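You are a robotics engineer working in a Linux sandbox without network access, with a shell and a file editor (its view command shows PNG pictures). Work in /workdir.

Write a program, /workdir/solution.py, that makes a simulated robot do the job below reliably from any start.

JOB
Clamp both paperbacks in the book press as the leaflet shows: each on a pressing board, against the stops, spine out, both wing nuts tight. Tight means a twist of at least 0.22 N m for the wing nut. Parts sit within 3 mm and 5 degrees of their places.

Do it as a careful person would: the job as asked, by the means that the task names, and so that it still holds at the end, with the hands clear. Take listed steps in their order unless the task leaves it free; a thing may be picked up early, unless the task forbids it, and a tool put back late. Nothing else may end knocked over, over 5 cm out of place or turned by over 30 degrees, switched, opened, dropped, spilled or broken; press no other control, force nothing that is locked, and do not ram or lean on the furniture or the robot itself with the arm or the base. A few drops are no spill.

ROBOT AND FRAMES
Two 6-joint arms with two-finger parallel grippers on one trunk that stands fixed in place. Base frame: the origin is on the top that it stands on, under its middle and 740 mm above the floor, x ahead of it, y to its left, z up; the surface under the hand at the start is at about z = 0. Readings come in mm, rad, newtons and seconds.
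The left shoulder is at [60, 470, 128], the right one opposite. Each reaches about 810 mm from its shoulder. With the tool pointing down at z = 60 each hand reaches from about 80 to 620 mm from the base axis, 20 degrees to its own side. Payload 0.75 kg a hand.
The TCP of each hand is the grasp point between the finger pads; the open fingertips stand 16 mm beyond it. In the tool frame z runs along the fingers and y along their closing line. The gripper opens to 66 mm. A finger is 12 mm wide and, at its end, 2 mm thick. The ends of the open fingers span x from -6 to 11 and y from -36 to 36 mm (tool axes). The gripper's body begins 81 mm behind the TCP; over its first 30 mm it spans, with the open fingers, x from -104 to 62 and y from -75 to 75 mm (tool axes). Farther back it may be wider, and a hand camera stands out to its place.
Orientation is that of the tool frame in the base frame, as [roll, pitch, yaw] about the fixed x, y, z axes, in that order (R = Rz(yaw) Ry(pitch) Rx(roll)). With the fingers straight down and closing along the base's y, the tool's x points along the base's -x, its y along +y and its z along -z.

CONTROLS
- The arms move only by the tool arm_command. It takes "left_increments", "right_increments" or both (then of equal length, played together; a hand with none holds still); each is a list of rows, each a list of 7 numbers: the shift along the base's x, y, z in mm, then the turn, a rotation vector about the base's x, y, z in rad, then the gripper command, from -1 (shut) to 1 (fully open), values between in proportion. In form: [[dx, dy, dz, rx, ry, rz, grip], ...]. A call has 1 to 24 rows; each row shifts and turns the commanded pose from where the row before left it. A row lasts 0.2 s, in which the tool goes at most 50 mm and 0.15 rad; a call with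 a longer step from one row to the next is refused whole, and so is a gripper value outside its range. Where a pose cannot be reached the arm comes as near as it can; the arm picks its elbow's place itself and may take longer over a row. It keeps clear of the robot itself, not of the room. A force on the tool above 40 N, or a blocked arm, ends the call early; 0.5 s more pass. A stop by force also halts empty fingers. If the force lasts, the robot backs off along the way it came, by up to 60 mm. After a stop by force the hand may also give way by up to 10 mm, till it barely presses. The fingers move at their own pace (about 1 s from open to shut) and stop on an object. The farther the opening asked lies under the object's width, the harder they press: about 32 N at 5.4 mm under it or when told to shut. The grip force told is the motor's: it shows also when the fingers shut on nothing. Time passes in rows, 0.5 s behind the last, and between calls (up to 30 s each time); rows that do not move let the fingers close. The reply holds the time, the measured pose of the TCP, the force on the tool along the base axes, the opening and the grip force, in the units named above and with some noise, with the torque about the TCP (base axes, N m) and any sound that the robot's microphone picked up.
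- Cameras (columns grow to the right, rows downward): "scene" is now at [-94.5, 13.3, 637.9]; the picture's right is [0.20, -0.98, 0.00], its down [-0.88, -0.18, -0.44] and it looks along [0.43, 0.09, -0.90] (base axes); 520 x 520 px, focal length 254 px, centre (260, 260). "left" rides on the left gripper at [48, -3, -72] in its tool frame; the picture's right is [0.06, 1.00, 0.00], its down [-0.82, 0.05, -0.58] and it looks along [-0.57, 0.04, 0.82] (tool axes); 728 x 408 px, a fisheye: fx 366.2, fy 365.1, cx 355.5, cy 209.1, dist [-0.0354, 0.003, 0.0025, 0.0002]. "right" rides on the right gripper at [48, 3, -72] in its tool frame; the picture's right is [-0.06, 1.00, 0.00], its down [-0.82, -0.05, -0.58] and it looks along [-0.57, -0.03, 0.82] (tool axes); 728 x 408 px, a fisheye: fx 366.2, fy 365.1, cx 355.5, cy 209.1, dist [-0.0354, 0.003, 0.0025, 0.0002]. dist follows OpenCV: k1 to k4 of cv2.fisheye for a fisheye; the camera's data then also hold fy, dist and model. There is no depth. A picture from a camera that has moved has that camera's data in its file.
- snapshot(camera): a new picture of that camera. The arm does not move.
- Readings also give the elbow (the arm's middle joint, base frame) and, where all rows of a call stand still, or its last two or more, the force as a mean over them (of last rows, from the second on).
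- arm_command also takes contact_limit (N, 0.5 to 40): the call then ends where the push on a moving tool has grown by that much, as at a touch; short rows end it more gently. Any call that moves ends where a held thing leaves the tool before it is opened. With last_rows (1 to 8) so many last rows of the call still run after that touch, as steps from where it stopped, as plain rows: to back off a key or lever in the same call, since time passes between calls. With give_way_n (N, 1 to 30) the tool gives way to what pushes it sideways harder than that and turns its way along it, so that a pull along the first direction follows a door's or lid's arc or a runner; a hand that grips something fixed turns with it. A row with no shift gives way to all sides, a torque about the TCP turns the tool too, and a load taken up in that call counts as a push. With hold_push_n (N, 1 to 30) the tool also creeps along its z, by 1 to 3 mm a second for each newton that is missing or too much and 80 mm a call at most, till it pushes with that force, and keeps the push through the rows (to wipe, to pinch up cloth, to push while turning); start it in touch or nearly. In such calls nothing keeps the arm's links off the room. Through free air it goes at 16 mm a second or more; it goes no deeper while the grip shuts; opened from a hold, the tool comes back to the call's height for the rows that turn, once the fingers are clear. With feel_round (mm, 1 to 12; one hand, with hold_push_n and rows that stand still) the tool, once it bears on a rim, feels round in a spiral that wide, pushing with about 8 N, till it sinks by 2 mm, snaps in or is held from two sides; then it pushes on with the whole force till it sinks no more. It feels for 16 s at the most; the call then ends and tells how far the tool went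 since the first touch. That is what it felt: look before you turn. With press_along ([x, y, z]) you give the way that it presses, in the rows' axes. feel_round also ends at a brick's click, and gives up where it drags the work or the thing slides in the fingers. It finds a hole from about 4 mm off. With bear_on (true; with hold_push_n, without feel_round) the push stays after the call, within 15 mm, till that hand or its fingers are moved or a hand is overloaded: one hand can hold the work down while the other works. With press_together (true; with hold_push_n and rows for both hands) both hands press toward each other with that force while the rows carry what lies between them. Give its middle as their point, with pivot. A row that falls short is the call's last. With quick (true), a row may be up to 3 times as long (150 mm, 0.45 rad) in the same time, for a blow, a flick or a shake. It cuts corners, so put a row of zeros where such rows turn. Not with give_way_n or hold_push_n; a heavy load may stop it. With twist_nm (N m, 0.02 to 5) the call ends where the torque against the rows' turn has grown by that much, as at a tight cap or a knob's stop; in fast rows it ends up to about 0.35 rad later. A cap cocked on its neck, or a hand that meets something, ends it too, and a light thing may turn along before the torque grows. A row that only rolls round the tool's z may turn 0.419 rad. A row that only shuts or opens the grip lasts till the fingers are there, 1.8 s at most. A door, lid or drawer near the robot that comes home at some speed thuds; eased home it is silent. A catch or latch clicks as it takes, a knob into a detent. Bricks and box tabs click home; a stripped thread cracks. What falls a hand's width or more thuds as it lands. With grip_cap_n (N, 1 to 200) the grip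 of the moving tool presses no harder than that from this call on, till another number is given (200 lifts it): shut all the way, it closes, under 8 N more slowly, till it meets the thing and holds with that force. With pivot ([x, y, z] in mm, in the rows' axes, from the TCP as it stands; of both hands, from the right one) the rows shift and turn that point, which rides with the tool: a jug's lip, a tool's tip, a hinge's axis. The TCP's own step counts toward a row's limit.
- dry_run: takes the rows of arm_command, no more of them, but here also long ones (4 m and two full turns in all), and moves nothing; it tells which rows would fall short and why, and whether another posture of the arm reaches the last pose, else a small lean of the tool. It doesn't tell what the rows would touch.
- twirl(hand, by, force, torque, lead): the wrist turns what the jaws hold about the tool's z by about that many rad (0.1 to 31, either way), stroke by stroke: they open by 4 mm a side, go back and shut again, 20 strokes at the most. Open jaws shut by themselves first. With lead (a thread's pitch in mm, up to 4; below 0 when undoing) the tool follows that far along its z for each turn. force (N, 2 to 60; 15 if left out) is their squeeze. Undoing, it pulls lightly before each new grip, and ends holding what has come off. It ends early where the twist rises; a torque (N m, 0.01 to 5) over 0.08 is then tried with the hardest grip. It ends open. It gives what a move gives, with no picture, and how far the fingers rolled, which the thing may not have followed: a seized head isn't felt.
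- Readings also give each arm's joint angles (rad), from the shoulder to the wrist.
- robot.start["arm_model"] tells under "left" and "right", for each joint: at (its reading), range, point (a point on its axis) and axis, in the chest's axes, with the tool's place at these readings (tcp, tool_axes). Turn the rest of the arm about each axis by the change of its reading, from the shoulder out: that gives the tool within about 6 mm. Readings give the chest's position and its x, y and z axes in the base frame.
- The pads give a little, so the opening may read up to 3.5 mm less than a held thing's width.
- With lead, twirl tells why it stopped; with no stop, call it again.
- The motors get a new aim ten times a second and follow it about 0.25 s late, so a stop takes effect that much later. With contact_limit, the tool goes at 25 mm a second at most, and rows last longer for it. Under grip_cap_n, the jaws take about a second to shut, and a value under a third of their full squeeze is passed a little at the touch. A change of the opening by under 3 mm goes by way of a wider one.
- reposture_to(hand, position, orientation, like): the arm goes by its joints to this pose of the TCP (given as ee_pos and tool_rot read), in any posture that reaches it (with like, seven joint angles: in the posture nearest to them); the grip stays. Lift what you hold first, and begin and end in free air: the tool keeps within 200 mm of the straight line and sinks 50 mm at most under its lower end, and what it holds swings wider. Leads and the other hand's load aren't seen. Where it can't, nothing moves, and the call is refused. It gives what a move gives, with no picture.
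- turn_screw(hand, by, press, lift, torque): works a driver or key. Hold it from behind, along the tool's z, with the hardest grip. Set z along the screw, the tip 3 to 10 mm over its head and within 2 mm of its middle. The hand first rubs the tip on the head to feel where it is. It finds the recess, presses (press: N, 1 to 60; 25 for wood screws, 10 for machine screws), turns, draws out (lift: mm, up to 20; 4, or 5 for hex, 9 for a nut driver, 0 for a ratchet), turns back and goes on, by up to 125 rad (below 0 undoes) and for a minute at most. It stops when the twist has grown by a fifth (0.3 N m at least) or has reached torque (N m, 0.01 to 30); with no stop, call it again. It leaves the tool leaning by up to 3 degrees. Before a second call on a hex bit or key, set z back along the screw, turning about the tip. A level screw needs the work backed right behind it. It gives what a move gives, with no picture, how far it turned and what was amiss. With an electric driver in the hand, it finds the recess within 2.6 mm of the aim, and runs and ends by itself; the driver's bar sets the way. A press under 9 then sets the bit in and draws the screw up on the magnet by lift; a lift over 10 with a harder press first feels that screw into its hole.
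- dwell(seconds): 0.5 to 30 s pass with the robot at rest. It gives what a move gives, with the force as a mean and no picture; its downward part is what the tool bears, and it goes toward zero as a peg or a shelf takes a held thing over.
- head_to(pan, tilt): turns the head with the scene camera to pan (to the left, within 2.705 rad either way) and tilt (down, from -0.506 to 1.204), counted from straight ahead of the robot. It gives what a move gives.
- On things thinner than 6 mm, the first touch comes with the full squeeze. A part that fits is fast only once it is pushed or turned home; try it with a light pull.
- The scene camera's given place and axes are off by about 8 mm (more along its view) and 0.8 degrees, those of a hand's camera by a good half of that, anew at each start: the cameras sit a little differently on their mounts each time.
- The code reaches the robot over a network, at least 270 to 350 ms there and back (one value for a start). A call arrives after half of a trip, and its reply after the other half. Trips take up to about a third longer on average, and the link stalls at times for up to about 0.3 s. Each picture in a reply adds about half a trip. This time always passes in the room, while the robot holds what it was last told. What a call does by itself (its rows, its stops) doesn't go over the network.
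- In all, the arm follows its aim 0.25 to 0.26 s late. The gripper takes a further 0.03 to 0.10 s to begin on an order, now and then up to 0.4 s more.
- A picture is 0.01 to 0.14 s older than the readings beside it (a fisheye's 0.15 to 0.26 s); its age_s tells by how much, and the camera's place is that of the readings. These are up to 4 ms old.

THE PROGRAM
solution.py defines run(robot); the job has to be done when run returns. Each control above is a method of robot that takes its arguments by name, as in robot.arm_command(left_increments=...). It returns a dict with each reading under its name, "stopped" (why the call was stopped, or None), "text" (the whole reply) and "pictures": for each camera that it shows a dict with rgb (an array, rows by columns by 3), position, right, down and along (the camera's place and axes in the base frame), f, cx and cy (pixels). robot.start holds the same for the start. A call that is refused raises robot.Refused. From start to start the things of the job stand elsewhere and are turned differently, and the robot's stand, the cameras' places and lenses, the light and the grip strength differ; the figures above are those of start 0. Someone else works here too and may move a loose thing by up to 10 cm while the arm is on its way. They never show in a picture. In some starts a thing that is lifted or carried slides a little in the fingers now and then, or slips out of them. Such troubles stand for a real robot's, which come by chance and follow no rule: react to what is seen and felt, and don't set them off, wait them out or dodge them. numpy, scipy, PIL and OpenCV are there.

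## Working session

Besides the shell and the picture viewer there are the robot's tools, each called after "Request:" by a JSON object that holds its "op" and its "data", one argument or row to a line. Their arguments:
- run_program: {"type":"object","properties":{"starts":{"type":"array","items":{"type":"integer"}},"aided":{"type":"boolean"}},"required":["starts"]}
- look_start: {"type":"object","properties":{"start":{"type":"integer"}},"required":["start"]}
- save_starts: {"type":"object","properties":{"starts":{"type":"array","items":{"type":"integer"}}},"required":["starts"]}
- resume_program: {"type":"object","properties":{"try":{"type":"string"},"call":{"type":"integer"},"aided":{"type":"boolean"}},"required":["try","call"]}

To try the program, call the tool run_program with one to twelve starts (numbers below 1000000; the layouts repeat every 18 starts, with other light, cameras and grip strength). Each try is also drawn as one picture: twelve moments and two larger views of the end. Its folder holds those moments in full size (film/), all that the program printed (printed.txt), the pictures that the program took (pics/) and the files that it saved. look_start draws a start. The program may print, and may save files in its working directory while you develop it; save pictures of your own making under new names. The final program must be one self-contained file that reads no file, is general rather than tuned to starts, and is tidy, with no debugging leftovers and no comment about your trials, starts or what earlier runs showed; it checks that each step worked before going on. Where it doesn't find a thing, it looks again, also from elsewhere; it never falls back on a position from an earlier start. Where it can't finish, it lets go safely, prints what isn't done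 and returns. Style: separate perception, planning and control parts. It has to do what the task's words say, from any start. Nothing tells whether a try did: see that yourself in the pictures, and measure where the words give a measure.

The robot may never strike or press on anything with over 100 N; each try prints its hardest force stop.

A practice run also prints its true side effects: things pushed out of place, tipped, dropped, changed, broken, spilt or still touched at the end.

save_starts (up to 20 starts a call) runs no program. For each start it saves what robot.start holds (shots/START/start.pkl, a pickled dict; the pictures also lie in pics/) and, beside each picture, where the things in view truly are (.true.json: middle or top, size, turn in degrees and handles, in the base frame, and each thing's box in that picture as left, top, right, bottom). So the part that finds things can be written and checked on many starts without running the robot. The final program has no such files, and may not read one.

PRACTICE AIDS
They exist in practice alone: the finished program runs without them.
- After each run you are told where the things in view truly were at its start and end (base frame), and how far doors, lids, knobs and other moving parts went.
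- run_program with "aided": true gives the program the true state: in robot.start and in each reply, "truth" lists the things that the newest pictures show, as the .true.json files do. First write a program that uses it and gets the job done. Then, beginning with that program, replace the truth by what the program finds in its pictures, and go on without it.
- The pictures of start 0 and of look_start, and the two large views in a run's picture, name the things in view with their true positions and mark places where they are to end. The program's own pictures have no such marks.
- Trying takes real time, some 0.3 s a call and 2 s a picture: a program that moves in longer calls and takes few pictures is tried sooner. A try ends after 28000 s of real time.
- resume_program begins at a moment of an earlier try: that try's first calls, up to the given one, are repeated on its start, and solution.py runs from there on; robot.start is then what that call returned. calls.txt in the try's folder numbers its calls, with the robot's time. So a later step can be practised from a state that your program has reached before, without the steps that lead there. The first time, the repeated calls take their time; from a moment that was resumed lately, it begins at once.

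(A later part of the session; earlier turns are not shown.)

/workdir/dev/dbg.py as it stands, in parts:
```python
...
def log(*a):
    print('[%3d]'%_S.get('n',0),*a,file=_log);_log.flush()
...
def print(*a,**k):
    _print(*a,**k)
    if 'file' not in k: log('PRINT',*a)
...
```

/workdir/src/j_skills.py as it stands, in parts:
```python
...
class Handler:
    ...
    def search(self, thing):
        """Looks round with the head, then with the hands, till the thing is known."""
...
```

```bash
cd /workdir && grep -E "STEP|PLAN|SEATED|PUSH|STOPPED|SOUND|PRINT|CLEAR|limit 0.4|FAIL" runs/024_start21/log.txt | cut -c1-200 | head -90
```

```text
[  0] STEP 0 calibrate t 0.0 cpu 1
[ 29] STEP 1 fit_plate t 94.5 cpu 25
[ 29] PLAN pressing board places 0 0.0s ('left', 'grasp', [0], 'final', array([288.5,  63.8,  50. ,  -0. ,  -0.1,   2.6]))
[ 44] STOPPED arm_command stopped in row 9 (left hand): the held thing left the tool; the commanded pose is now the measured one
[ 44] PRINT Trouble: the left hand was stopped in row 9 (left hand): the held thing left the tool; the commanded pose is now the measured one.
[ 44] CLEAR left at [328.7 211.7 116.8]  F [ 2.  -2.1  5.1] T [0.17 0.36 0.01] gap 0.1 25.9
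[ 48] CLEAR right at [ 265.9 -498.3  303.7]  F [-2.   1.1 -1.6] T [-0.04 -0.13  0.  ] gap 65.9 0.0
[ 53] PLAN pressing board places 0 0.0s ('left', 'grasp', [0], 'final', array([289.4,  63.7,  50. ,  -0. ,  -0.1,   2.6]))
[ 91] STEP 2 seat_book t 237.3 cpu 45
[ 91] PLAN green paperback places 0 0.0s None
[ 94] PLAN green paperback places 906 0.3s ('right', 'grasp', [3], 'via', array([130. ,   0. ,  52.5, -69.3, -69.3,  69.3]))
[116] PLAN green paperback places 0 0.0s ('left', 'grasp', [10], 'final', array([ 290. ,   72.1,   98.7,   -1.2,   56.2, -168.3]))
[153]  see left pressing board FAIL (12 0.92 0.65) chi 1 d [ 0.1  0.1 -0.1 -0.1  0.1  0.1] at [290.9  64.4  54.8] yaw 2.5 up [-0.   0.2 57.3] 
[153] PUSH 0 [ -0.3 -14.8  -2.2]
[155]  see left pressing board FAIL (0 0.00 0.00) chi 0 d [ 0.  0. -0.  0.  0.  0.] at [290.9  64.4  54.9] yaw 2.5 up [-0.   0.2 57.3] 
[161]  see left pressing board FAIL (0 0.00 0.00) chi 0 d [0. 0. 0. 0. 0. 0.] at [290.9  64.3  54.9] yaw 2.5 up [-0.   0.1 57.3] 
[161] PUSH -1.0 [-1.7 -2.2  0.3]
[171] PUSH 0 [ 0.9 -2.9  0.2]
[174]  see left pressing board FAIL (19 0.84 0.11) chi 3 d [-0.1  0.5 -0.2 -0.1  0.1  0. ] at [291.4  64.2  54.5] yaw 2.5 up [-0.3  0.1 57.3] 
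[179]  see left pressing board FAIL (3 0.67 0.03) chi 0 d [-0.   0.1 -0.  -0.  -0.1 -0.1] at [291.4  64.2  54.5] yaw 2.5 up [-0.3  0.2 57.3] 
[179] SEATED [ 1.4 -0.5  0.5]
[179] STEP 3 fit_plate t 429.8 cpu 67
[179] PLAN pressing board places 0 0.0s ('left', 'grasp', [0], 'final', array([290.2,  63.5,  79.3,   0. ,  -0.1,   2.6]))
[194]  see left green paperback FAIL (40 0.88 0.08) chi 8 d [-1.   0.3  0.5 -0.1 -0.3 -0.5] at [288.7  69.2  68.5] yaw -176.8 up [-0.5  0.6 57.3] 
[196]  see left green paperback FAIL (37 0.97 0.01) chi 9 d [-1.  -0.   0.3 -0.2 -0.2 -0.5] at [288.8  69.2  68.5] yaw -176.8 up [-0.5  0.6 57.3] 
[198]  see left green paperback FAIL (21 0.86 0.00) chi 5 d [-0.8  0.1  0.4 -0.2 -0.2 -0.3] at [288.7  69.2  68.5] yaw -176.8 up [-0.5  0.6 57.3] 
[204]  see left green paperback FAIL (15 0.93 0.01) chi 5 d [-0.8  0.1  0.4 -0.2 -0.3 -0.3] at [288.7  69.2  68.5] yaw -176.8 up [-0.5  0.6 57.3] 
[206]  see left green paperback FAIL (0 0.00 0.00) chi 0 d [0. 0. 0. 0. 0. 0.] at [288.8  69.2  68.5] yaw -176.8 up [-0.5  0.6 57.3] 
[208]  see left green paperback FAIL (8 0.75 0.77) chi 8 d [-0.1  0.8 -0.8  0.2 -0.4 -0.5] at [288.8  69.2  68.5] yaw -176.8 up [-0.5  0.6 57.3] 
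[212] STEP 4 seat_book t 498.1 cpu 78
[212] PLAN pink paperback places 0 0.0s None
[215] PLAN pink paperback places 950 0.3s ('right', 'grasp', [3], 'via', array([130. ,   0. ,  52.5, -69.3, -69.3,  69.3]))
[238] PLAN pink paperback places 0 0.0s ('left', 'grasp', [10], 'final', array([ 290. ,   73. ,  126.8,   -1.1,   56.3, -168.3]))
[255]  see left press FAIL (56 0.80 0.02) chi 3 d [0.1 1.2 0.9 0.1 0.  0.3] at [290.3  63.2  67. ] yaw -177.3 up [-0.1 -0.  57.3] 
[255]  see left pressing board FAIL (0 0.00 0.00) chi 0 d [-0.  0.  0.  0.  0.  0.] at [291.   63.9  54.7] yaw 2.5 up [-0.2  0.2 57.3] 
[255]  see left pressing board FAIL (49 0.98 0.04) chi 1 d [-0.2  0.3 -0.3 -0.  -0.  -0.2] at [290.3  62.8  84.3] yaw 2.9 up [ 0.1  0.1 57.3] 
[257]  see left press FAIL (0 0.00 0.00) chi 0 d [ 0. -0. -0.  0.  0.  0.] at [290.3  63.2  67. ] yaw -177.3 up [-0.1 -0.  57.3] 
[257]  see left pressing board FAIL (0 0.00 0.00) chi 0 d [ 0.  0. -0.  0.  0.  0.] at [291.   63.9  54.7] yaw 2.5 up [-0.3  0.2 57.3] 
[257]  see left pressing board FAIL (36 0.97 0.02) chi 1 d [ 0.   0.1 -0.2 -0.3 -0.1 -0.2] at [290.3  62.8  84.3] yaw 2.9 up [ 0.1  0.1 57.3] 
[262]  see left press FAIL (2 1.00 0.00) chi 0 d [-0.3 -0.2  0.   0.  -0.   0.1] at [290.3  63.2  67. ] yaw -177.3 up [-0.1 -0.  57.3] 
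[262]  see left pressing board FAIL (0 0.00 0.00) chi 0 d [ 0. -0. -0.  0.  0.  0.] at [291.   63.9  54.7] yaw 2.5 up [-0.3  0.2 57.3] 
[272]  see left pressing board FAIL (0 0.00 0.00) chi 0 d [ 0.  0. -0.  0.  0.  0.] at [291.1  63.8  54.7] yaw 2.5 up [-0.3  0.2 57.3] 
[272]  see left pressing board FAIL (12 1.00 0.71) chi 2 d [ 0.2  0.2  0.1 -0.1 -0.2  0.2] at [290.5  62.9  84.1] yaw 2.9 up [ 0.   0.3 57.3] 
[272] PUSH 0 [ -2.3 -16.2  -1.1]
[274]  see left pressing board FAIL (7 1.00 0.17) chi 1 d [-0.3  0.4  0.  -0.1  0.1 -0.2] at [291.1  63.9  54.7] yaw 2.5 up [-0.3  0.2 57.3] 
[274]  see left pressing board FAIL (0 0.00 0.00) chi 0 d [-0.  0. -0.  0.  0.  0.] at [290.5  62.9  84.1] yaw 2.9 up [ 0.   0.3 57.3] 
[280]  see left pressing board FAIL (16 0.88 0.22) chi 4 d [-0.3  0.6 -0.1 -0.1  0.2 -0.1] at [291.1  63.9  54.7] yaw 2.5 up [-0.3  0.2 57.3] 
[280]  see left pressing board FAIL (0 0.00 0.00) chi 0 d [ 0. -0. -0.  0. -0.  0.] at [290.4  63.   84.2] yaw 2.9 up [ 0.   0.3 57.3] 
[280] PUSH -1.0 [-2.3 -1.7  0.3]
[282]  see left green paperback FAIL (23 0.87 0.01) chi 3 d [ 0.1  0.3  0.4 -0.   0.2 -0. ] at [289.2  69.4  69.1] yaw -177.2 up [-0.1  0.4 57.3] 
[289]  see left green paperback FAIL (25 0.92 0.02) chi 2 d [ 0.2  0.   0.4 -0.1  0.2  0.1] at [289.3  69.3  69.1] yaw -177.2 up [-0.1  0.4 57.3] 
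[289] PUSH 0 [ 0.7 -0.6 -0. ]
[291]  see left pressing board FAIL (16 0.88 0.27) chi 3 d [-0.   0.4 -0.3 -0.2  0.  -0. ] at [290.7  62.9  84.3] yaw 2.8 up [-0.2  0.2 57.3] 
[296]  see left pressing board FAIL (0 0.00 0.00) chi 0 d [-0. -0. -0.  0.  0.  0.] at [290.7  62.9  84.3] yaw 2.8 up [-0.1  0.2 57.3] 
[296] SEATED [ 0.3 -1.   0.2]
[296] STEP 5 fit_plate t 684.1 cpu 103
[296] PLAN platen places 0 0.0s None
[299]  see scene wing nut FAIL (106 0.90 0.29) chi 1 d [-3.  -3.4  4.   0.8 -0.6 -0.3] at [ 333.1 -282.8   11.7] yaw 101.3 up [ 49.8  10.7 -26.2] 
[299] PLAN platen places 246 0.3s ('right', 'grasp', [10], 'via', array([ 100., -120.,    0.,   -0.,   -0.,  -90.]))
[318] PLAN platen places 0 0.0s ('left', 'grasp', [1], 'final', array([290.3,  63.1, 105.5,   0. ,  -0.1,   2.6]))
[335]  see left pressing board FAIL (0 0.00 0.00) chi 0 d [-0.  0. -0.  0.  0.  0.] at [291.6  64.   54.9] yaw 2.6 up [-0.3  0.2 57.3] 
[335]  see left green paperback FAIL (0 0.00 0.00) chi 0 d [ 0.  0.  0.  0.  0. -0.] at [289.7  69.5  69.3] yaw -177.2 up [-0.2  0.1 57.3] 
[335]  see left pressing board FAIL (0 0.00 0.00) chi 0 d [-0.  0.  0.  0.  0.  0.] at [291.1  63.   84.4] yaw 2.9 up [-0.2  0.2 57.3] 
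[337]  see left press FAIL (0 0.00 0.00) chi 0 d [ 0.  0. -0.  0.  0.  0.] at [290.8  63.2  67. ] yaw -177.3 up [-0.1 -0.  57.3] 
[337]  see left pressing board FAIL (0 0.00 0.00) chi 0 d [-0. -0.  0.  0.  0.  0.] at [291.6  64.   54.9] yaw 2.6 up [-0.3  0.2 57.3] 
[337]  see left green paperback FAIL (0 0.00 0.00) chi 0 d [0. 0. 0. 0. 0. 0.] at [289.6  69.5  69.3] yaw -177.2 up [-0.2  0.1 57.3] 
[337]  see left pressing board FAIL (0 0.00 0.00) chi 0 d [0. 0. 0. 0. 0. 0.] at [291.1  63.   84.4] yaw 2.9 up [-0.2  0.2 57.3] 
[339]  see left press FAIL (0 0.00 0.00) chi 0 d [0. 0. 0. 0. 0. 0.] at [290.8  63.2  67. ] yaw -177.3 up [-0.1 -0.  57.3] 
[339]  see left pressing board FAIL (0 0.00 0.00) chi 0 d [ 0.  0.  0.  0.  0. -0.] at [291.5  64.   54.9] yaw 2.6 up [-0.3  0.2 57.3] 
[339]  see left green paperback FAIL (0 0.00 0.00) chi 0 d [ 0. -0.  0. -0.  0.  0.] at [289.6  69.5  69.3] yaw -177.2 up [-0.2  0.1 57.3] 
[339]  see left pressing board FAIL (0 0.00 0.00) chi 0 d [ 0.  0. -0.  0.  0.  0.] at [291.1  63.   84.4] yaw 2.9 up [-0.2  0.2 57.3] 
[339]  see left pink paperback FAIL (0 0.00 0.00) chi 0 d [ 0.  0.  0. -0.  0.  0.] at [290.1  69.5  96.9] yaw -177.2 up [-0.3  0.4 57.3] 
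[342]  see left press FAIL (0 0.00 0.00) chi 0 d [-0. -0. -0.  0.  0.  0.] at [290.8  63.2  67. ] yaw -177.3 up [-0.1 -0.  57.3] 
[342]  see left pressing board FAIL (0 0.00 0.00) chi 0 d [-0. -0.  0.  0.  0.  0.] at [291.5  64.   54.9] yaw 2.6 up [-0.3  0.2 57.3] 
[342]  see left green paperback FAIL (0 0.00 0.00) chi 0 d [0. 0. 0. 0. 0. 0.] at [289.6  69.5  69.3] yaw -177.2 up [-0.2  0.1 57.3] 
[342]  see left pressing board FAIL (0 0.00 0.00) chi 0 d [-0. -0. -0.  0.  0.  0.] at [291.1  63.   84.4] yaw 2.9 up [-0.2  0.2 57.3] 
[342]  see left pink paperback FAIL (0 0.00 0.00) chi 0 d [0. 0. 0. 0. 0. 0.] at [290.1  69.5  96.9] yaw -177.2 up [-0.3  0.4 57.3] 
[344]  see left press FAIL (0 0.00 0.00) chi 0 d [-0. -0. -0. -0.  0.  0.] at [290.8  63.2  67. ] yaw -177.3 up [-0.1 -0.  57.3] 
[344]  see left pressing board FAIL (0 0.00 0.00) chi 0 d [ 0. -0. -0. -0.  0. -0.] at [291.5  64.   54.9] yaw 2.6 up [-0.3  0.2 57.3] 
[344]  see left green paperback FAIL (0 0.00 0.00) chi 0 d [ 0.  0.  0. -0.  0.  0.] at [289.6  69.5  69.3] yaw -177.2 up [-0.2  0.1 57.3] 
[344]  see left pressing board FAIL (0 0.00 0.00) chi 0 d [ 0.  0. -0.  0.  0.  0.] at [291.1  63.   84.4] yaw 2.9 up [-0.2  0.2 57.3] 
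[344]  see left pink paperback FAIL (0 0.00 0.00) chi 0 d [ 0.  0.  0. -0.  0.  0.] at [290.1  69.5  96.9] yaw -177.2 up [-0.3  0.4 57.3] 
[346]  see left press FAIL (0 0.00 0.00) chi 0 d [-0. -0.  0.  0.  0.  0.] at [290.8  63.2  67. ] yaw -177.3 up [-0.1 -0.  57.3] 
[346]  see left pressing board FAIL (0 0.00 0.00) chi 0 d [-0. -0.  0.  0.  0.  0.] at [291.5  64.   54.9] yaw 2.6 up [-0.3  0.2 57.3] 
[346]  see left green paperback FAIL (0 0.00 0.00) chi 0 d [0. 0. 0. 0. 0. 0.] at [289.6  69.5  69.3] yaw -177.2 up [-0.2  0.1 57.3] 
[346]  see left pressing board FAIL (0 0.00 0.00) chi 0 d [-0. -0.  0.  0.  0.  0.] at [291.1  63.   84.4] yaw 2.9 up [-0.2  0.2 57.3] 
[346]  see left pink paperback FAIL (16 0.94 -0.03) chi 5 d [ 0.1  0.2 -0.1  0.  -0.5 -0.6] at [290.1  69.5  96.9] yaw -177.2 up [-0.3  0.4 57.3] 
[348]  see left press FAIL (0 0.00 0.00) chi 0 d [0. 0. 0. 0. 0. 0.] at [290.8  63.2  67. ] yaw -177.3 up [-0.1 -0.  57.3] 
[348]  see left pressing board FAIL (0 0.00 0.00) chi 0 d [ 0.  0. -0.  0.  0.  0.] at [291.5  64.   54.9] yaw 2.6 up [-0.3  0.2 57.3] 
[348]  see left green paperback FAIL (0 0.00 0.00) chi 0 d [0. 0. 0. 0. 0. 0.] at [289.6  69.5  69.3] yaw -177.2 up [-0.2  0.1 57.3] 
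```

```bash
cd /workdir && awk -F'[][]' '$2+0>=29 && $2+0<=70' runs/024_start21/log.txt | cut -c1-260 | head -50; grep -m1 SCAN runs/024_start20/log.txt; awk -F'[][]' '$2+0>=243 && $2+0<=260' runs/024_start20/log.txt | cut -c1-230 | head -40
```

```text
[ 29]  see right press OK (438 0.88 0.77) chi 2 d [ 0.8  1.  -0.6  0.1  0.   0.3] at [288.5  63.8  66.5] yaw -177.4 up [-0.1  0.  57.3] 
[ 29] left off [-1.1 -0.3  0.6  1.9  0.3  0. ] sd [0.2 0.3 0.5 0.2 0.3 0.3] mount [-1.6 -0.1 -0.8  0.1 -0.1 -0.1] slack [ 0.  0.  0. -0.  0.  0.]
[ 29] right off [-1.2 -0.3 -0.2  2.4  3.4 -2.3] sd [0.2 0.4 0.6 0.2 0.3 0.3] mount [-2.4  1.1 -1.4  0.1  0.5 -0. ] slack [ 0.6 -0.2  0.1 -0.   0.1  0.1]
[ 29] scene [ 1.8  1.6 12.6 -0.2 -0.3  0.3]
[ 29] STEP 1 fit_plate t 94.5 cpu 25
[ 29] SAVED step1 call 29
[ 29] PLAN pressing board places 0 0.0s ('left', 'grasp', [0], 'final', array([288.5,  63.8,  50. ,  -0. ,  -0.1,   2.6]))
[ 34]  see left pressing board OK (202 0.99 0.74) chi 4 d [-3.4 18.   8.2  1.1  1.2 -0.3] at [407.3 377.1  27.8] yaw 77.8 up [ 0.1  0.3 57.3] 
[ 36]  see left pressing board OK (182 0.98 0.83) chi 0 d [-0.2  0.1  0.1 -0.1 -0.1 -0.1] at [407.2 377.   27.8] yaw 77.8 up [ 0.1  0.3 57.3] 
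[ 38]  see left pressing board OK (146 0.97 0.83) chi 0 d [ 0.1 -0.3 -0.2  0.1 -0.1 -0. ] at [407.3 377.   27.7] yaw 77.8 up [ 0.1  0.3 57.3] 
[ 42]  see left pressing board OK (53 0.89 0.69) chi 0 d [ 0.3  0.3  0.  -0.7 -0.   0.2] at [404.2 378.8  62.9] yaw 77.6 up [ 0.1 -0.1 57.3] held [ 0.8  0.4  1.3 -0.5 -0.2  0.3]
[ 42] hold left at [385.1 291.4  71.8]  F [ 0.4  0.1 -9.6] T [-0.2  -0.37  0.  ] gap 39.6 33.1
[ 43]  see scene press OK (508 0.96 0.75) chi 1 d [-2.8  0.9 -0.2 -0.  -0.1  0.3] at [289.4  63.7  66.5] yaw -177.4 up [-0.1  0.  57.3] 
[ 44] STOPPED arm_command stopped in row 9 (left hand): the held thing left the tool; the commanded pose is now the measured one
[ 44] PRINT Trouble: the left hand was stopped in row 9 (left hand): the held thing left the tool; the commanded pose is now the measured one.
[ 44] CLEAR left at [328.7 211.7 116.8]  F [ 2.  -2.1  5.1] T [0.17 0.36 0.01] gap 0.1 25.9
[ 48] CLEAR right at [ 265.9 -498.3  303.7]  F [-2.   1.1 -1.6] T [-0.04 -0.13  0.  ] gap 65.9 0.0
[ 53]  see scene press OK (508 0.95 0.75) chi 0 d [-0.1  0.  -0.  -0.1 -0.1  0. ] at [289.4  63.7  66.5] yaw -177.4 up [-0.1  0.  57.3] 
[ 53]  see scene pressing board OK (252 0.84 0.85) chi 0 d [ 2.3 -1.4  3.1 -0.3 -0.3 -0.1] at [293.5 404.   24.8] yaw -102.1 up [-1.3 -0.  57.3] 
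[ 53]  see scene green paperback OK (145 0.96 0.53) chi 0 d [-1.9  2.1  0.1 -0.2  0.   0.3] at [394.9 -93.8  58.4] yaw 176.9 up [ -3.1 -57.2   0.8] 
[ 53]  see scene pink paperback OK (135 0.98 0.61) chi 1 d [ 1.3 -3.  -0.2  0.5  0.   0.6] at [ 391.7 -148.4   56.2] yaw 176.9 up [ -3.1 -57.2  -0.7] 
[ 53]  see scene platen OK (314 0.98 0.93) chi 0 d [-0.2 -0.6  1.2 -0.   0.2  0.1] at [ 246.3 -171.1   39.2] yaw -93.7 up [-1.5  1.2 57.3] 
[ 53]  see scene wing nut OK (78 0.91 0.60) chi 1 d [-2.6 -3.6 -6.3  0.9  0.4 -0. ] at [ 336.9 -278.3    6.8] yaw 88.3 up [-1.6  1.1 57.3] 
[ 53]  see scene wing nut OK (130 0.85 0.40) chi 0 d [-3.4 -3.5  4.8  0.6 -0.5  0.2] at [ 330.5 -280.8   13.3] yaw 101.6 up [ 50.   11.1 -25.7] 
[ 53] SCAN [('press', [289, 64, 66], -177), ('press', [293, 404, 25], -102), ('green', [395, -94, 58], 177), ('pink ', [392, -148, 56], 177), ('plate', [246, -171, 39], -94), ('wing ', [337, -278, 7], 88), ('wing ', [330, -281, 13], 102), ('parts', [333, -175,
[ 53] PLAN pressing board places 0 0.0s ('left', 'grasp', [0], 'final', array([289.4,  63.7,  50. ,  -0. ,  -0.1,   2.6]))
[ 56]  see left pressing board OK (207 0.97 0.70) chi 2 d [ 5.9 -3.6  7.5 -0.7 -0.6 -0.2] at [399.4 349.   27.5] yaw -112.5 up [-0.2 -0.1 57.3] 
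[ 58]  see left pressing board OK (183 1.00 0.68) chi 2 d [ 0.5 -1.  -0.5 -0.2 -0.1  0. ] at [399.  348.8  27.5] yaw -112.5 up [ 0.  -0.1 57.3] 
[ 60]  see left pressing board OK (138 0.98 0.65) chi 1 d [ 0.2  0.6  0.4  0.1 -0.1  0.1] at [399.2 348.7  27.6] yaw -112.5 up [-0.  -0.  57.3] 
[ 64]  see left pressing board OK (57 0.79 0.52) chi 0 d [ 0.4 -0.3 -0.3 -0.5  0.1 -0.1] at [395.1 350.3  62.2] yaw -112.4 up [ 1.4 -0.7 57.3] held [ 0.4 -0.6 -0.2 -0.5  0.1 -0.3]
[ 64] hold left at [429.3 432.6  72.4]  F [ 0.1 -0.7 -9.6] T [-0.05 -0.38  0.02] gap 39.6 32.9
[ 65]  see scene press OK (508 0.96 0.74) chi 0 d [-0.   0.  -0.1 -0.1 -0.   0. ] at [289.6  63.3  66.5] yaw -177.4 up [-0.1  0.  57.3] 
[ 68]  see left pressing board OK (57 0.60 0.36) (66 0.86 0.79) chi 447 d [-0.2  0.2 -5.9  0.   3.6  0.1] at [285.6 139.4 159.6] yaw 3.0 up [ 3.6  0.5 57.2] held [-0.1 -0.4 -6.  -0.5  3.8 -0.2]
[ 68]  see left press OK (211 0.95 0.60) chi 1 d [ 0.5 -0.   0.5  0.2  0.   0.1] at [289.5  63.4  66.5] yaw -177.4 up [-0.1  0.  57.3] 
[ 68] hold left at [197.2 134.8 175.4]  F [-3.5 12.9 -4.6] T [ 0.32  0.13 -0.08] gap 39.6 32.5
[ 68]    in press pressing board [   0.2  -76.   155.     5.8    0.3 -179.6] holes [160.8 149.2]
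[ 70]  see left pressing board OK (66 0.88 0.68) chi 0 d [-0.   0.  -0.   0.1  0.   0. ] at [291.  -11.7 161.1] yaw 2.7 up [ 0.5  0.3 57.3] held [-0.1 -0.4 -6.  -0.4  3.8 -0.2]
[ 70]  see left press OK (240 0.88 0.41) chi 1 d [-0.8 -0.5  1.1 -0.2  0.  -0. ] at [289.7  63.   66.5] yaw -177.4 up [-0.1  0.  57.3] 
[ 70] hold left at [201.  -16.6 171.4]  F [-5.4 21.7 -8.3] T [-0.38  0.12 -0.07] gap 39.6 32.6
[ 70]    in press pressing board [   2.5   75.4  155.7    1.     0.7 -179.8] holes [156.7 154.7]
[  8] SCAN [('press', [325, 136, 62], 16), ('press', [446, 440, 22], -90), ('press', [327, 441, 21], -90), ('green', [417, -78, 61], 180), ('pink ', [409, -130, 65], -180), ('plate', [182, -191, 26], -83), ('wing ', [403, -194, 13], 78), ('wing ', [399, -192, 17], 76), ('parts', [361, -162, 15], -90), ('leafl', [642, 92, 133], -90)]
[243]  see left platen OK (107 0.89 0.92) chi 1 d [-0.5  0.9  0.6 -1.   0.  -0.2] at [315.7 143.3 126.2] yaw 15.8 up [-0.1  0.8 57.3] 
[243]  see left press OK (61 0.84 0.92) chi 1 d [-0.7 -0.2 -0.5  0.1  0.1  0. ] at [316.  143.   66.4] yaw 15.9 up [ 0.1 -0.1 57.3] 
[243]  see left pressing board FAIL (0 0.00 0.00) chi 0 d [ 0.  0. -0.  0.  0.  0.] at [317.  141.8  54.6] yaw 15.9 up [ 0.3 -0.9 57.3] 
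[243]  see left green paperback FAIL (0 0.00 0.00) chi 0 d [0. 0. 0. 0. 0. 0.] at [317.2 137.   68.6] yaw 16.0 up [ 0.4 -0.5 57.3] 
[243]  see left pressing board FAIL (0 0.00 0.00) chi 0 d [-0. -0. -0.  0.  0.  0.] at [315.8 142.3  83.6] yaw 15.9 up [ 0.2 -0.5 57.3] 
[243]  see left pink paperback FAIL (17 0.88 0.18) chi 4 d [ 0.3 -0.5  0.6 -0.3 -0.1  0.2] at [318.8 137.5  96.1] yaw 15.8 up [ 0.5 -0.6 57.3] 
[243] INSPECT platen True [  0.3   0.4 105.7  -0.9  -0.1  -0.2]
[243] STEP 6 screw_on t 595.4 cpu 92
[243] SAVED step6 call 243
[243] PLAN wing nut places 0 0.1s ('right', 'grasp', [6], 'final', array([229.6, 118.1, 128.1,   0.1,   0.2, -14.1]))
[248]  see right wing nut FAIL (116 0.89 0.62) chi 1 d [ 0.3  2.9  3.   2.7 -0.1 -0.8] at [ 395.  -186.9   13.1] yaw 78.1 up [-1.3  0.4 57.3] 
[252]  see scene press OK (350 0.93 0.73) chi 0 d [ 0.3  0.1 -0.1 -0.  -0.  -0. ] at [316.  143.   66.4] yaw 15.9 up [ 0.1 -0.1 57.3] 
[252]  see scene wing nut OK (152 0.99 0.32) chi 1 d [-0.6 -1.1  2.   0.7 -2.4 -0.6] at [ 394.1 -186.7   13.7] yaw 74.6 up [ 48.9 -14.1 -26.4] 
[252] SCAN [('press', [316, 143, 66], 16), ('wing ', [394, -187, 14], 75), ('parts', [353, -155, 15], -90), ('leafl', [634, 100, 133], -90), ('wing ', [493, -195, 14], 52)]
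[252] PLAN wing nut places 0 0.1s None
[254]  see scene press OK (350 0.95 0.74) chi 0 d [ 0.3  0.1 -0.1 -0.  -0.  -0. ] at [316.  143.   66.4] yaw 15.9 up [ 0.1 -0.1 57.3] 
[254]  see scene wing nut OK (160 0.90 0.29) chi 1 d [-0.2  0.7 -2.1 -0.9  0.9  2. ] at [ 491.5 -194.3   15.7] yaw 51.8 up [ 41.5 -30.4 -25.2] 
[254]  see scene wing nut OK (152 0.97 0.35) chi 0 d [-0.2 -0.1  0.2  0.4 -1.1 -0.4] at [ 394.2 -186.9   13.4] yaw 74.1 up [ 48.6 -14.8 -26.6] 
[254] SCAN [('press', [316, 143, 66], 16), ('wing ', [394, -187, 13], 74), ('parts', [353, -155, 15], -90), ('leafl', [634, 100, 133], -90), ('wing ', [491, -194, 16], 52)]
[254] PLAN wing nut places 3519 1.9s ('right', 'grasp', [19], 'final', array([229.7, 118.2, 128. ,   0.2,  -0.1, 135.9]))
[258]  see right wing nut FAIL (159 0.32 0.05) (154 0.31 0.05) chi 3 d [-2.   1.5 -3.4 -2.7 -1.2  0.2] at [ 491.5 -194.3   15.7] yaw 51.8 up [ 41.5 -30.4 -25.2] 
[258] PLAN wing nut places 0 0.1s ('right', 'grasp', [6], 'final', array([229.7, 118.2, 128. ,   0.1,   0.2, -14.1]))
```

```bash
cd /workdir && grep -E "STEP|PLAN|SEATED|PUSH|STOPPED|SOUND|PRINT|CLEAR|TURN" runs/024_start21/log.txt | tail -52 | cut -c1-200; grep -E "STEP|PLAN|SEATED|PUSH|SOUND|PRINT|CLEAR|limit 0" runs/024_start19/log.txt | cut -c1-200
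```

```text
[296] SEATED [ 0.3 -1.   0.2]
[296] STEP 5 fit_plate t 684.1 cpu 103
[296] PLAN platen places 0 0.0s None
[299] PLAN platen places 246 0.3s ('right', 'grasp', [10], 'via', array([ 100., -120.,    0.,   -0.,   -0.,  -90.]))
[318] PLAN platen places 0 0.0s ('left', 'grasp', [1], 'final', array([290.3,  63.1, 105.5,   0. ,  -0.1,   2.6]))
[352] STEP 6 screw_on t 816.2 cpu 130
[352] PLAN wing nut places 0 0.2s None
[355] PLAN wing nut places 3264 2.2s ('right', 'grasp', [0], 'via', array([100., -30.,   0.,   0.,   0.,  90.]))
[358] PLAN wing nut places 0 0.1s ('right', 'grasp', [7], 'final', array([200.7,  59. , 128.3,   0. ,  -0.1, -27.3]))
[365] PLAN wing nut places 0 0.1s ('right', 'grasp', [3], 'final', array([201. ,  59.2, 128.2,  -0.2,  -0.1, 152.7]))
[372] PLAN wing nut places 0 0.1s ('right', 'grasp', [12], 'final', array([ 380.8,   67.8,  128.7,    0.2,   -0. , -162.3]))
[378] PLAN wing nut places 0 0.1s ('right', 'grasp', [11], 'final', array([ 380.8,   67.8,  128.7,    0.2,   -0. , -162.3]))
[380] PLAN wing nut places 0 0.1s ('right', 'grasp', [7], 'final', array([201. ,  59.1, 128.2,   0. ,  -0.1, -27.3]))
[419] TURN 0 left lean 0 limit None False level 127.4 off [0.6 0.4 9.3] 210:0.05 188:-0.08
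[426] TURN 0 left lean 0 limit None False level 126.7 off [ 0.1  0.7 11. ] 232:0.07 210:-0.05
[432] TURN 0 left lean 0 limit None False level 126.0 off [ 0.2 -1.3 10. ] 232:0.07 209:-0.00
[439] TURN 0 left lean 0 limit None False level 125.4 off [ 0.3 -0.4 10.9] 227:0.07 205:-0.04
[445] TURN 0 left lean 0 limit None False level 124.7 off [-0.1 -1.2 12.9] 229:0.06 207:0.03
[452] TURN 0 left lean 0 limit None False level 123.9 off [ 0.3  0.2 10.6] 223:0.08 201:-0.06
[460] TURN 0 left lean 0 limit None False level 123.3 off [-0.8  1.1  9.2] 226:0.09 204:-0.01
[467] TURN 0 left lean 0 limit None False level 122.7 off [ 0.4 -0.1 10.2] 226:0.08 204:0.00
[467] STEP 7 screw_on t 1123.5 cpu 195
[467] PLAN wing nut places 0 0.1s ('right', 'grasp', [6], 'final', array([380.2,  67.5, 128.7,   0. ,  -0.2, -42.2]))
[506] TURN 1 left lean 4 limit None False level 127.7 off [ 1.  -1.1 11.7] 176:0.03 153:-0.05
[514] TURN 1 left lean 4 limit None False level 126.9 off [ 0.1 -0.4 10. ] 220:0.14 198:-0.08
[522] TURN 1 left lean 4 limit None False level 126.3 off [ 0.  -0.8 12.6] 228:0.04 206:-0.02
[528] TURN 1 left lean 4 limit None False level 125.6 off [ 0.2  1.3 11.5] 222:0.08 200:-0.02
[535] TURN 1 left lean 4 limit None False level 124.8 off [-0.2 -0.2  9.7] 226:0.00 204:-0.07
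[542] TURN 1 left lean 4 limit None False level 124.1 off [-0.1 -0.1 12.6] 228:0.08 206:0.01
[549] TURN 1 left lean 4 limit None False level 123.5 off [ 0.  -0.1 10.5] 229:0.09 207:-0.00
[556] TURN 1 left lean 4 limit None False level 122.8 off [ 1.  -0.6 10.7] 229:0.08 206:-0.03
[556] STEP 8 tighten t 1348.5 cpu 226
[578] TURN 1 left lean 4 limit 0.24 False level 122.2 off [ 0.8 -0.1 13.4] 42:0.07 54:0.06 66:0.04 77:0.04 90:0.05 102:0.05 114:0.06 126:0.07 137:0.10 149:0.07 162:0.06 174:0.09 186:0.04 198:0.07 210:
[603] TURN 0 left lean 0 limit 0.24 False level 122.1 off [-0.6  0.5  9. ] 42:0.02 54:0.11 66:0.06 78:0.09 90:0.07 102:0.05 114:0.07 125:0.11 138:0.07 149:0.09 162:0.03 174:0.10 186:0.08 198:0.07 210:
[625] TURN 1 left lean 4 limit 0.24 False level 121.5 off [-0.3  1.5 13.8] 42:0.05 54:0.03 66:0.08 78:0.01 90:0.05 102:0.07 114:0.03 126:0.07 138:0.07 150:0.07 162:0.08 174:0.05 186:0.06 198:0.07 210:
[649] TURN 0 left lean 0 limit 0.24 False level 121.4 off [-0.2 -0.4  9.8] 42:0.08 54:0.09 66:0.09 78:0.05 90:0.04 102:0.03 114:0.06 126:0.09 138:0.11 150:0.07 162:0.09 174:0.09 186:0.06 198:0.07 210:
[671] TURN 0 left lean 0 limit 0.24 False level 120.9 off [-0.1 -0.2 11.3] 42:0.00 54:0.06 66:0.07 78:0.07 89:0.10 102:0.10 114:0.08 126:0.08 138:0.06 149:0.08 162:0.06 173:0.10 186:0.09 197:0.06 209:
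[693] TURN 1 left lean 4 limit 0.24 False level 120.6 off [ 0.7  0.2 13.2] 41:0.06 54:0.07 66:0.07 77:0.04 90:0.12 101:0.04 114:0.08 126:0.11 138:0.12 150:0.06 162:0.08 174:0.09 185:0.08 197:0.05 209:
[718] TURN 0 left lean 0 limit 0.24 False level 120.2 off [-0.  -0.6  9.2] 41:0.04 53:0.08 65:0.10 77:0.11 89:0.00 101:0.02 113:0.05 125:0.04 137:0.06 149:0.09 161:0.06 173:0.07 185:0.11 197:0.08 209:
[742] TURN 1 left lean 4 limit 0.24 False level 120.0 off [-0.6  0.2 10.5] 42:0.07 54:0.04 66:0.06 78:0.05 90:0.03 102:0.03 114:0.05 126:0.07 138:0.06 150:0.04 162:0.12 174:0.03 186:0.09 198:0.08 210:
[754] STOPPED arm_command stopped in row 3 (left hand): the held thing left the tool; the commanded pose is now the measured one
[756] TURN 0 left lean 0 limit 0.24 True level 120.1 off [-1.  -0.4 10.2] 42:0.06 54:0.09 65:0.14 77:0.13 89:0.24 92:0.25 82:0.04 71:-0.03
[772] TURN 1 left lean 4 limit 0.24 True level 119.8 off [ 0.1 -0.6  9.4] 42:0.05 54:0.07 66:0.06 78:0.08 90:0.11 101:0.13 113:0.17 116:0.20 119:0.25 97:-0.02
[780] STOPPED arm_command stopped in row 3 (left hand): the held thing left the tool; the commanded pose is now the measured one
[782] TURN 0 left lean 0 limit 0.48 True level 120.0 off [ 1.  -1.1 12.6] 42:0.03 53:0.36 56:0.38 58:0.49 46:-0.02 35:0.01
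[795] STOPPED arm_command stopped in row 3 (left hand): the held thing left the tool; the commanded pose is now the measured one
[797] TURN 1 left lean 4 limit 0.48 True level 119.8 off [ 1.  -0.2 11.3] 42:0.08 53:0.27 56:0.30 59:0.31 62:0.39 65:0.40 67:0.44 70:0.54 59:0.01 47:-0.05
[806] TURN 0 left lean 0 limit 0.432 True level 119.5 off [-0.4 -1.4 11.1] 42:0.06 52:0.45 32:-0.00
[813] STOPPED arm_command stopped in row 3 (left hand): the held thing left the tool; the commanded pose is now the measured one
[815] TURN 1 left lean 4 limit 0.432 True level 119.8 off [ 0.7  1.2 12.5] 42:0.03 52:0.52 41:0.01 30:-0.04
[815] STEP 9 park t 1834.0 cpu 272
[817] PRINT Both paperbacks are clamped.
[  0] STEP 0 calibrate t 0.0 cpu 1
[ 30] STEP 1 fit_plate t 94.1 cpu 25
[ 30] PLAN pressing board places 0 0.0s ('left', 'grasp', [0], 'final', array([213. ,  76.7,  50. ,   0. ,  -0.1, -12.8]))
[ 79] STEP 2 seat_book t 204.1 cpu 39
[ 79] PLAN green paperback places 0 0.0s ('right', 'grasp', [4], 'final', array([212.6,  72.5, 102.7, -43.7,   4.8, -12.3]))
[115] PUSH 0 [  0.4 -14.4  -0.2]
[121] SEATED [0.3 0.  0.2]
[121] STEP 3 fit_plate t 299.6 cpu 48
[121] PLAN pressing board places 0 0.0s ('left', 'grasp', [0], 'final', array([213.4,  76.8,  79. ,   0. ,  -0.2, -13. ]))
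[162] STEP 4 seat_book t 397.1 cpu 64
[162] PLAN pink paperback places 0 0.0s ('right', 'grasp', [3], 'final', array([213.4,  77.5, 134.3, -50.7,   5.5, -12.1]))
[199] PUSH 0 [ -1.2 -19.    0.5]
[206] SEATED [-0.8 -0.9  0.1]
[206] STEP 5 fit_plate t 494.3 cpu 75
[206] PLAN platen places 0 0.0s None
[209] PLAN platen places 186 0.1s ('right', 'grasp', [3], 'via', array([ 130., -120.,    0.,    0.,    0.,   90.]))
[228] PLAN platen places 0 0.0s ('left', 'grasp', [8], 'final', array([213.5,  77.3, 105.1,   0.1,  -0.2, -12.9]))
[262] STEP 6 screw_on t 615.9 cpu 96
[262] PLAN wing nut places 0 0.1s ('right', 'grasp', [11], 'final', array([ 301.3,   57.4,  128.5,    0.3,   -0.1, -147.9]))
[267] PLAN wing nut places 0 0.1s ('right', 'grasp', [2], 'final', array([ 125.9,   97.5,  127.7,    0.3,   -0.1, -147.9]))
[357] STEP 7 screw_on t 856.4 cpu 133
[357] PLAN wing nut places 0 0.1s ('right', 'grasp', [2], 'final', array([301.2,  57.8, 128.4,  -0.3,  -0.2, 122.2]))
[439] STEP 8 tighten t 1053.8 cpu 159
[464] TURN 0 left lean 0 limit 0.24 False level 122.7 off [ 0.9 -2.7  8.7] 42:0.05 54:0.05 66:0.02 77:0.11 90:0.02 102:0.02 114:0.03 125:0.08 138:0.09 149:0.09 162:0.04 173:0.10 185:0.05 197:0.07 209:
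[486] TURN 1 left lean 0 limit 0.24 False level 122.4 off [ 0.4 -1.  11.8] 42:0.03 54:0.04 66:0.08 78:0.10 89:0.06 102:0.06 114:0.08 125:0.07 138:0.07 150:0.08 162:0.07 174:0.08 186:0.09 197:0.06 210:
[510] TURN 0 left lean 0 limit 0.24 False level 122.2 off [-0.2  0.   9.3] 42:0.05 54:0.07 66:0.08 78:0.05 90:0.02 102:0.07 114:0.12 126:0.03 138:0.02 150:0.06 162:0.03 174:0.06 186:0.11 198:0.07 210:
[533] TURN 0 left lean 0 limit 0.24 False level 121.7 off [-0.8 -0.9 10. ] 41:0.06 53:0.06 65:0.10 77:0.05 89:0.09 101:0.11 113:0.10 125:0.09 137:0.07 149:0.11 161:0.13 173:0.02 186:0.08 197:0.11 210:
[557] TURN 1 left lean 0 limit 0.24 False level 121.6 off [ 1.  -0.9  8.9] 42:0.05 54:0.05 65:0.06 78:0.12 90:0.10 101:0.06 114:0.07 125:0.05 137:0.07 150:0.09 161:0.08 173:0.09 185:0.11 198:0.06 209:
[579] TURN 0 left lean 0 limit 0.24 False level 121.1 off [ 0.1 -1.  11.5] 42:-0.01 54:0.05 66:0.04 78:0.06 90:0.06 102:0.01 114:0.03 125:0.11 138:0.11 149:0.07 161:0.08 173:0.08 186:0.10 197:0.06 210
[602] TURN 1 left lean 0 limit 0.24 False level 121.0 off [0.2 1.3 9.7] 42:0.03 54:0.07 66:0.08 78:0.04 90:0.06 102:0.05 114:0.08 126:0.04 137:0.04 150:0.05 162:0.03 174:0.08 186:0.07 198:0.04 210:0.0
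[614] TURN 0 left lean 0 limit 0.24 True level 120.8 off [-0.   1.2 12. ] 42:0.02 54:0.02 66:0.11 77:0.16 89:0.28 80:-0.01 68:-0.04
[638] TURN 1 left lean 0 limit 0.24 False level 120.4 off [0.3 0.1 9.3] 42:0.02 54:0.08 66:0.03 78:0.07 89:0.07 102:0.09 114:0.11 126:0.09 138:0.08 150:0.08 162:0.07 174:0.06 186:0.06 198:0.04 210:0.0
[660] TURN 1 left lean 0 limit 0.24 False level 119.8 off [-0.8 -0.3  9.8] 42:0.05 54:0.03 65:0.07 77:0.08 89:0.07 101:0.06 113:0.07 126:0.09 137:0.06 149:0.10 161:0.05 174:0.03 186:0.08 198:0.07 210:
[677] TURN 1 left lean 0 limit 0.24 True level 119.4 off [-1.   1.  10.7] 42:0.03 54:0.03 66:0.10 78:0.07 90:0.09 101:0.10 114:0.12 125:0.20 128:0.23 131:0.20 134:0.30 122:-0.05 111:-0.02
[690] TURN 0 left lean 0 limit 0.48 True level 120.6 off [1.3 0.6 9.9] 42:0.02 53:0.35 55:0.35 58:0.41 61:0.48 53:-0.04 41:-0.03
[704] TURN 1 left lean 0 limit 0.48 True level 119.2 off [1.1 1.1 9.6] 42:0.06 54:0.02 65:0.32 67:0.42 70:0.56 49:-0.02
[713] TURN 0 left lean 0 limit 0.432 True level 120.6 off [0.4 0.4 9.3] 42:0.02 52:0.52 41:-0.03 30:-0.03
[724] TURN 1 left lean 0 limit 0.432 True level 119.9 off [-0.6  0.8  8.8] 42:0.05 52:0.55 41:0.00 29:-0.02
[724] STEP 9 park t 1574.5 cpu 203
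[726] PRINT Both paperbacks are clamped.
```

```bash
cd /workdir && cat > dev/slides.py <<'E'
import sys,re,numpy as np
for f in sys.argv[1:]:
    last={}
    for l in open(f+'/log.txt'):
        if 'PLAN' in l: last={}
        m=re.search(r'see \w+ (.*?) OK.*held \[(.*)\]',l)
        if m:
            v=np.array(m[2].split(),float);p=last.get(m[1],np.zeros(6));last[m[1]]=v
            if np.abs(v-p)[:3].max()>2.5 or np.abs(v-p)[3:].max()>4: print(f[-11:],l[:5],m[1],(v-p).round(1))
E
python dev/slides.py runs/024_* runs/02[0-3]* runs/01* 2>&1 | head -60; sed -n 40,48p runs/024_start21/calls.txt | cut -c1-200
```

```text
024_start18 [ 85] green paperback [-0.8 -3.1 -0.  -0.3 -0.3 -0. ]
024_start18 [280] platen [ 1.4 -0.2  2.8  0.7 -0.3  0.1]
024_start19 [ 43] pressing board [-0.7 -0.1 -9.7 -0.5  6.2  0. ]
024_start19 [136] pressing board [-0.8 -0.2 -9.8  0.5  6.  -0.1]
024_start19 [138] pressing board [-1.9 -0.2 -9.7  0.5  6.  -0.1]
024_start19 [140] pressing board [-2.4 -0.  -7.8  0.1  5.  -0.1]
024_start20 [ 81] green paperback [-0.2 -2.9  0.2 -0.1 -0.1 -0.3]
024_start20 [165] pressing board [ 0.2 -0.1  2.9 -0.3 -1.7 -0.1]
024_start21 [ 68] pressing board [-0.5  0.2 -5.8  0.   3.7  0.1]
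024_start21 [251] pink paperback [ 2.8 -0.5 -0.3 -0.4 -0.2  0.8]
024_start21 [392] wing nut [-0.1 -1.4  3.2  1.   0.3  0.1]
/022_start7 [450] wing nut [-0.2  1.2  1.5  6.   0.3 -0.2]
/010_start1 [ 36] pressing board [-0.5  1.  -9.3  0.7  5.2  0.5]
/010_start1 [ 38] pressing board [-1.9 -0.4 -8.8 -0.3  5.8 -0.2]
/010_start1 [ 51] pressing board [-2.5 -0.5 -7.5 -0.3  4.8 -0.2]
/011_start2 [ 38] pressing board [-0.3  0.  -5.4  0.   3.2  0.1]
/011_start2 [ 66] pressing board [-0.5  0.1 -5.4  0.4  3.   0. ]
/011_start2 [167] pink paperback [-1.7  8.5  0.1  0.4  0.   1.1]
012_start10 [ 42] pressing board [ -1.4   0.5 -16.8  -0.7  10.3   0.2]
012_start10 [205] pink paperback [ 2.7  2.5  0.6  0.7 -0.3 -0.8]
012_start10 [208] pink paperback [ 1.2  0.9 -0.2 -0.2  0.5  4.5]
/012_start2 [122] green paperback [ 1.3  4.6  0.4  0.5  0.3 -0.5]
/015_start1 [211] pink paperback [-3.5  5.6 -0.1 -0.2  0.1  4. ]
/015_start1 [270] platen [-3.5 -0.4 -0.1 -1.  -0.1 -0.4]
015_start10 [ 84] green paperback [2.  3.7 0.5 0.8 0.2 1.4]
/016_start1 [ 45] pressing board [ -1.2   0.3 -12.3   0.1   7.3   0.2]
/016_start7 [ 60] pressing board [-0.8 -0.4 13.2  1.2 -8.4 -0.2]
/017_start1 [ 45] pressing board [-0.4  0.3 -5.4 -0.8  3.1  0.1]
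/017_start1 [ 55] pressing board [-1.3  0.  -8.3  0.1  4.9  0.1]
/017_start1 [127] pressing board [ -1.3   0.2 -11.9  -0.2   7.2   0.1]
017_start15 [199] pink paperback [-2.6 -3.4  0.1 -0.3 -0.1 -0.7]
/017_start7 [ 42] pressing board [ 0.   0.3  2.9  0.4 -1.   0.2]
/017_start7 [203] pink paperback [-2.6 -1.  -0.   0.1 -0.   0.5]
/017_start7 [273] platen [ 0.3 -0.3  4.2  0.4  0.7  0.1]
40 121.7 s arm_command
41 124.3 s arm_command
42 124.7 s snapshot
43 125.5 s snapshot
44 129.1 s arm_command
45 130.7 s arm_command
46 131.9 s arm_command
47 134.0 s arm_command
48 136.2 s arm_command
```

```bash
cd /workdir && ls runs/024_start18 | grep -v "^ov_" | head -30; ls runs/024_start18/pics | tail -5; ls runs/024_start18/film | head -20; du -sh runs; df -h /workdir | tail -1; cat dev/ed.py
```

```text
calls.txt
drive.pkl
film
film.png
log.txt
matches.pkl
pics
printed.txt
solution.py
step1.pkl
step2.pkl
step3.pkl
step4.pkl
step5.pkl
step6.pkl
step7.pkl
step8.pkl
step9.pkl
759_left.png
773_left.json
773_left.png
784_left.json
784_left.png
00_0s.png
01_65s.png
02_116s.png
03_195s.png
04_292s.png
05_450s.png
06_602s.png
07_740s.png
08_916s.png
09_1159s.png
10_1433s.png
11_1707s.png
1.2G	runs
/dev/vda        252G  2.6G   79G   4% /
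def sub(path,*pairs):
    s=open(path).read()
    for a,b in zip(pairs[::2],pairs[1::2]):
        assert s.count(a)==1,(path,a,s.count(a));s=s.replace(a,b)
    open(path,'w').write(s)
def between(path,a,b,new):
    s=open(path).read();i=s.index(a);j=s.index(b,i) if b else len(s);open(path,'w').write(s[:i]+new+s[j:])
```

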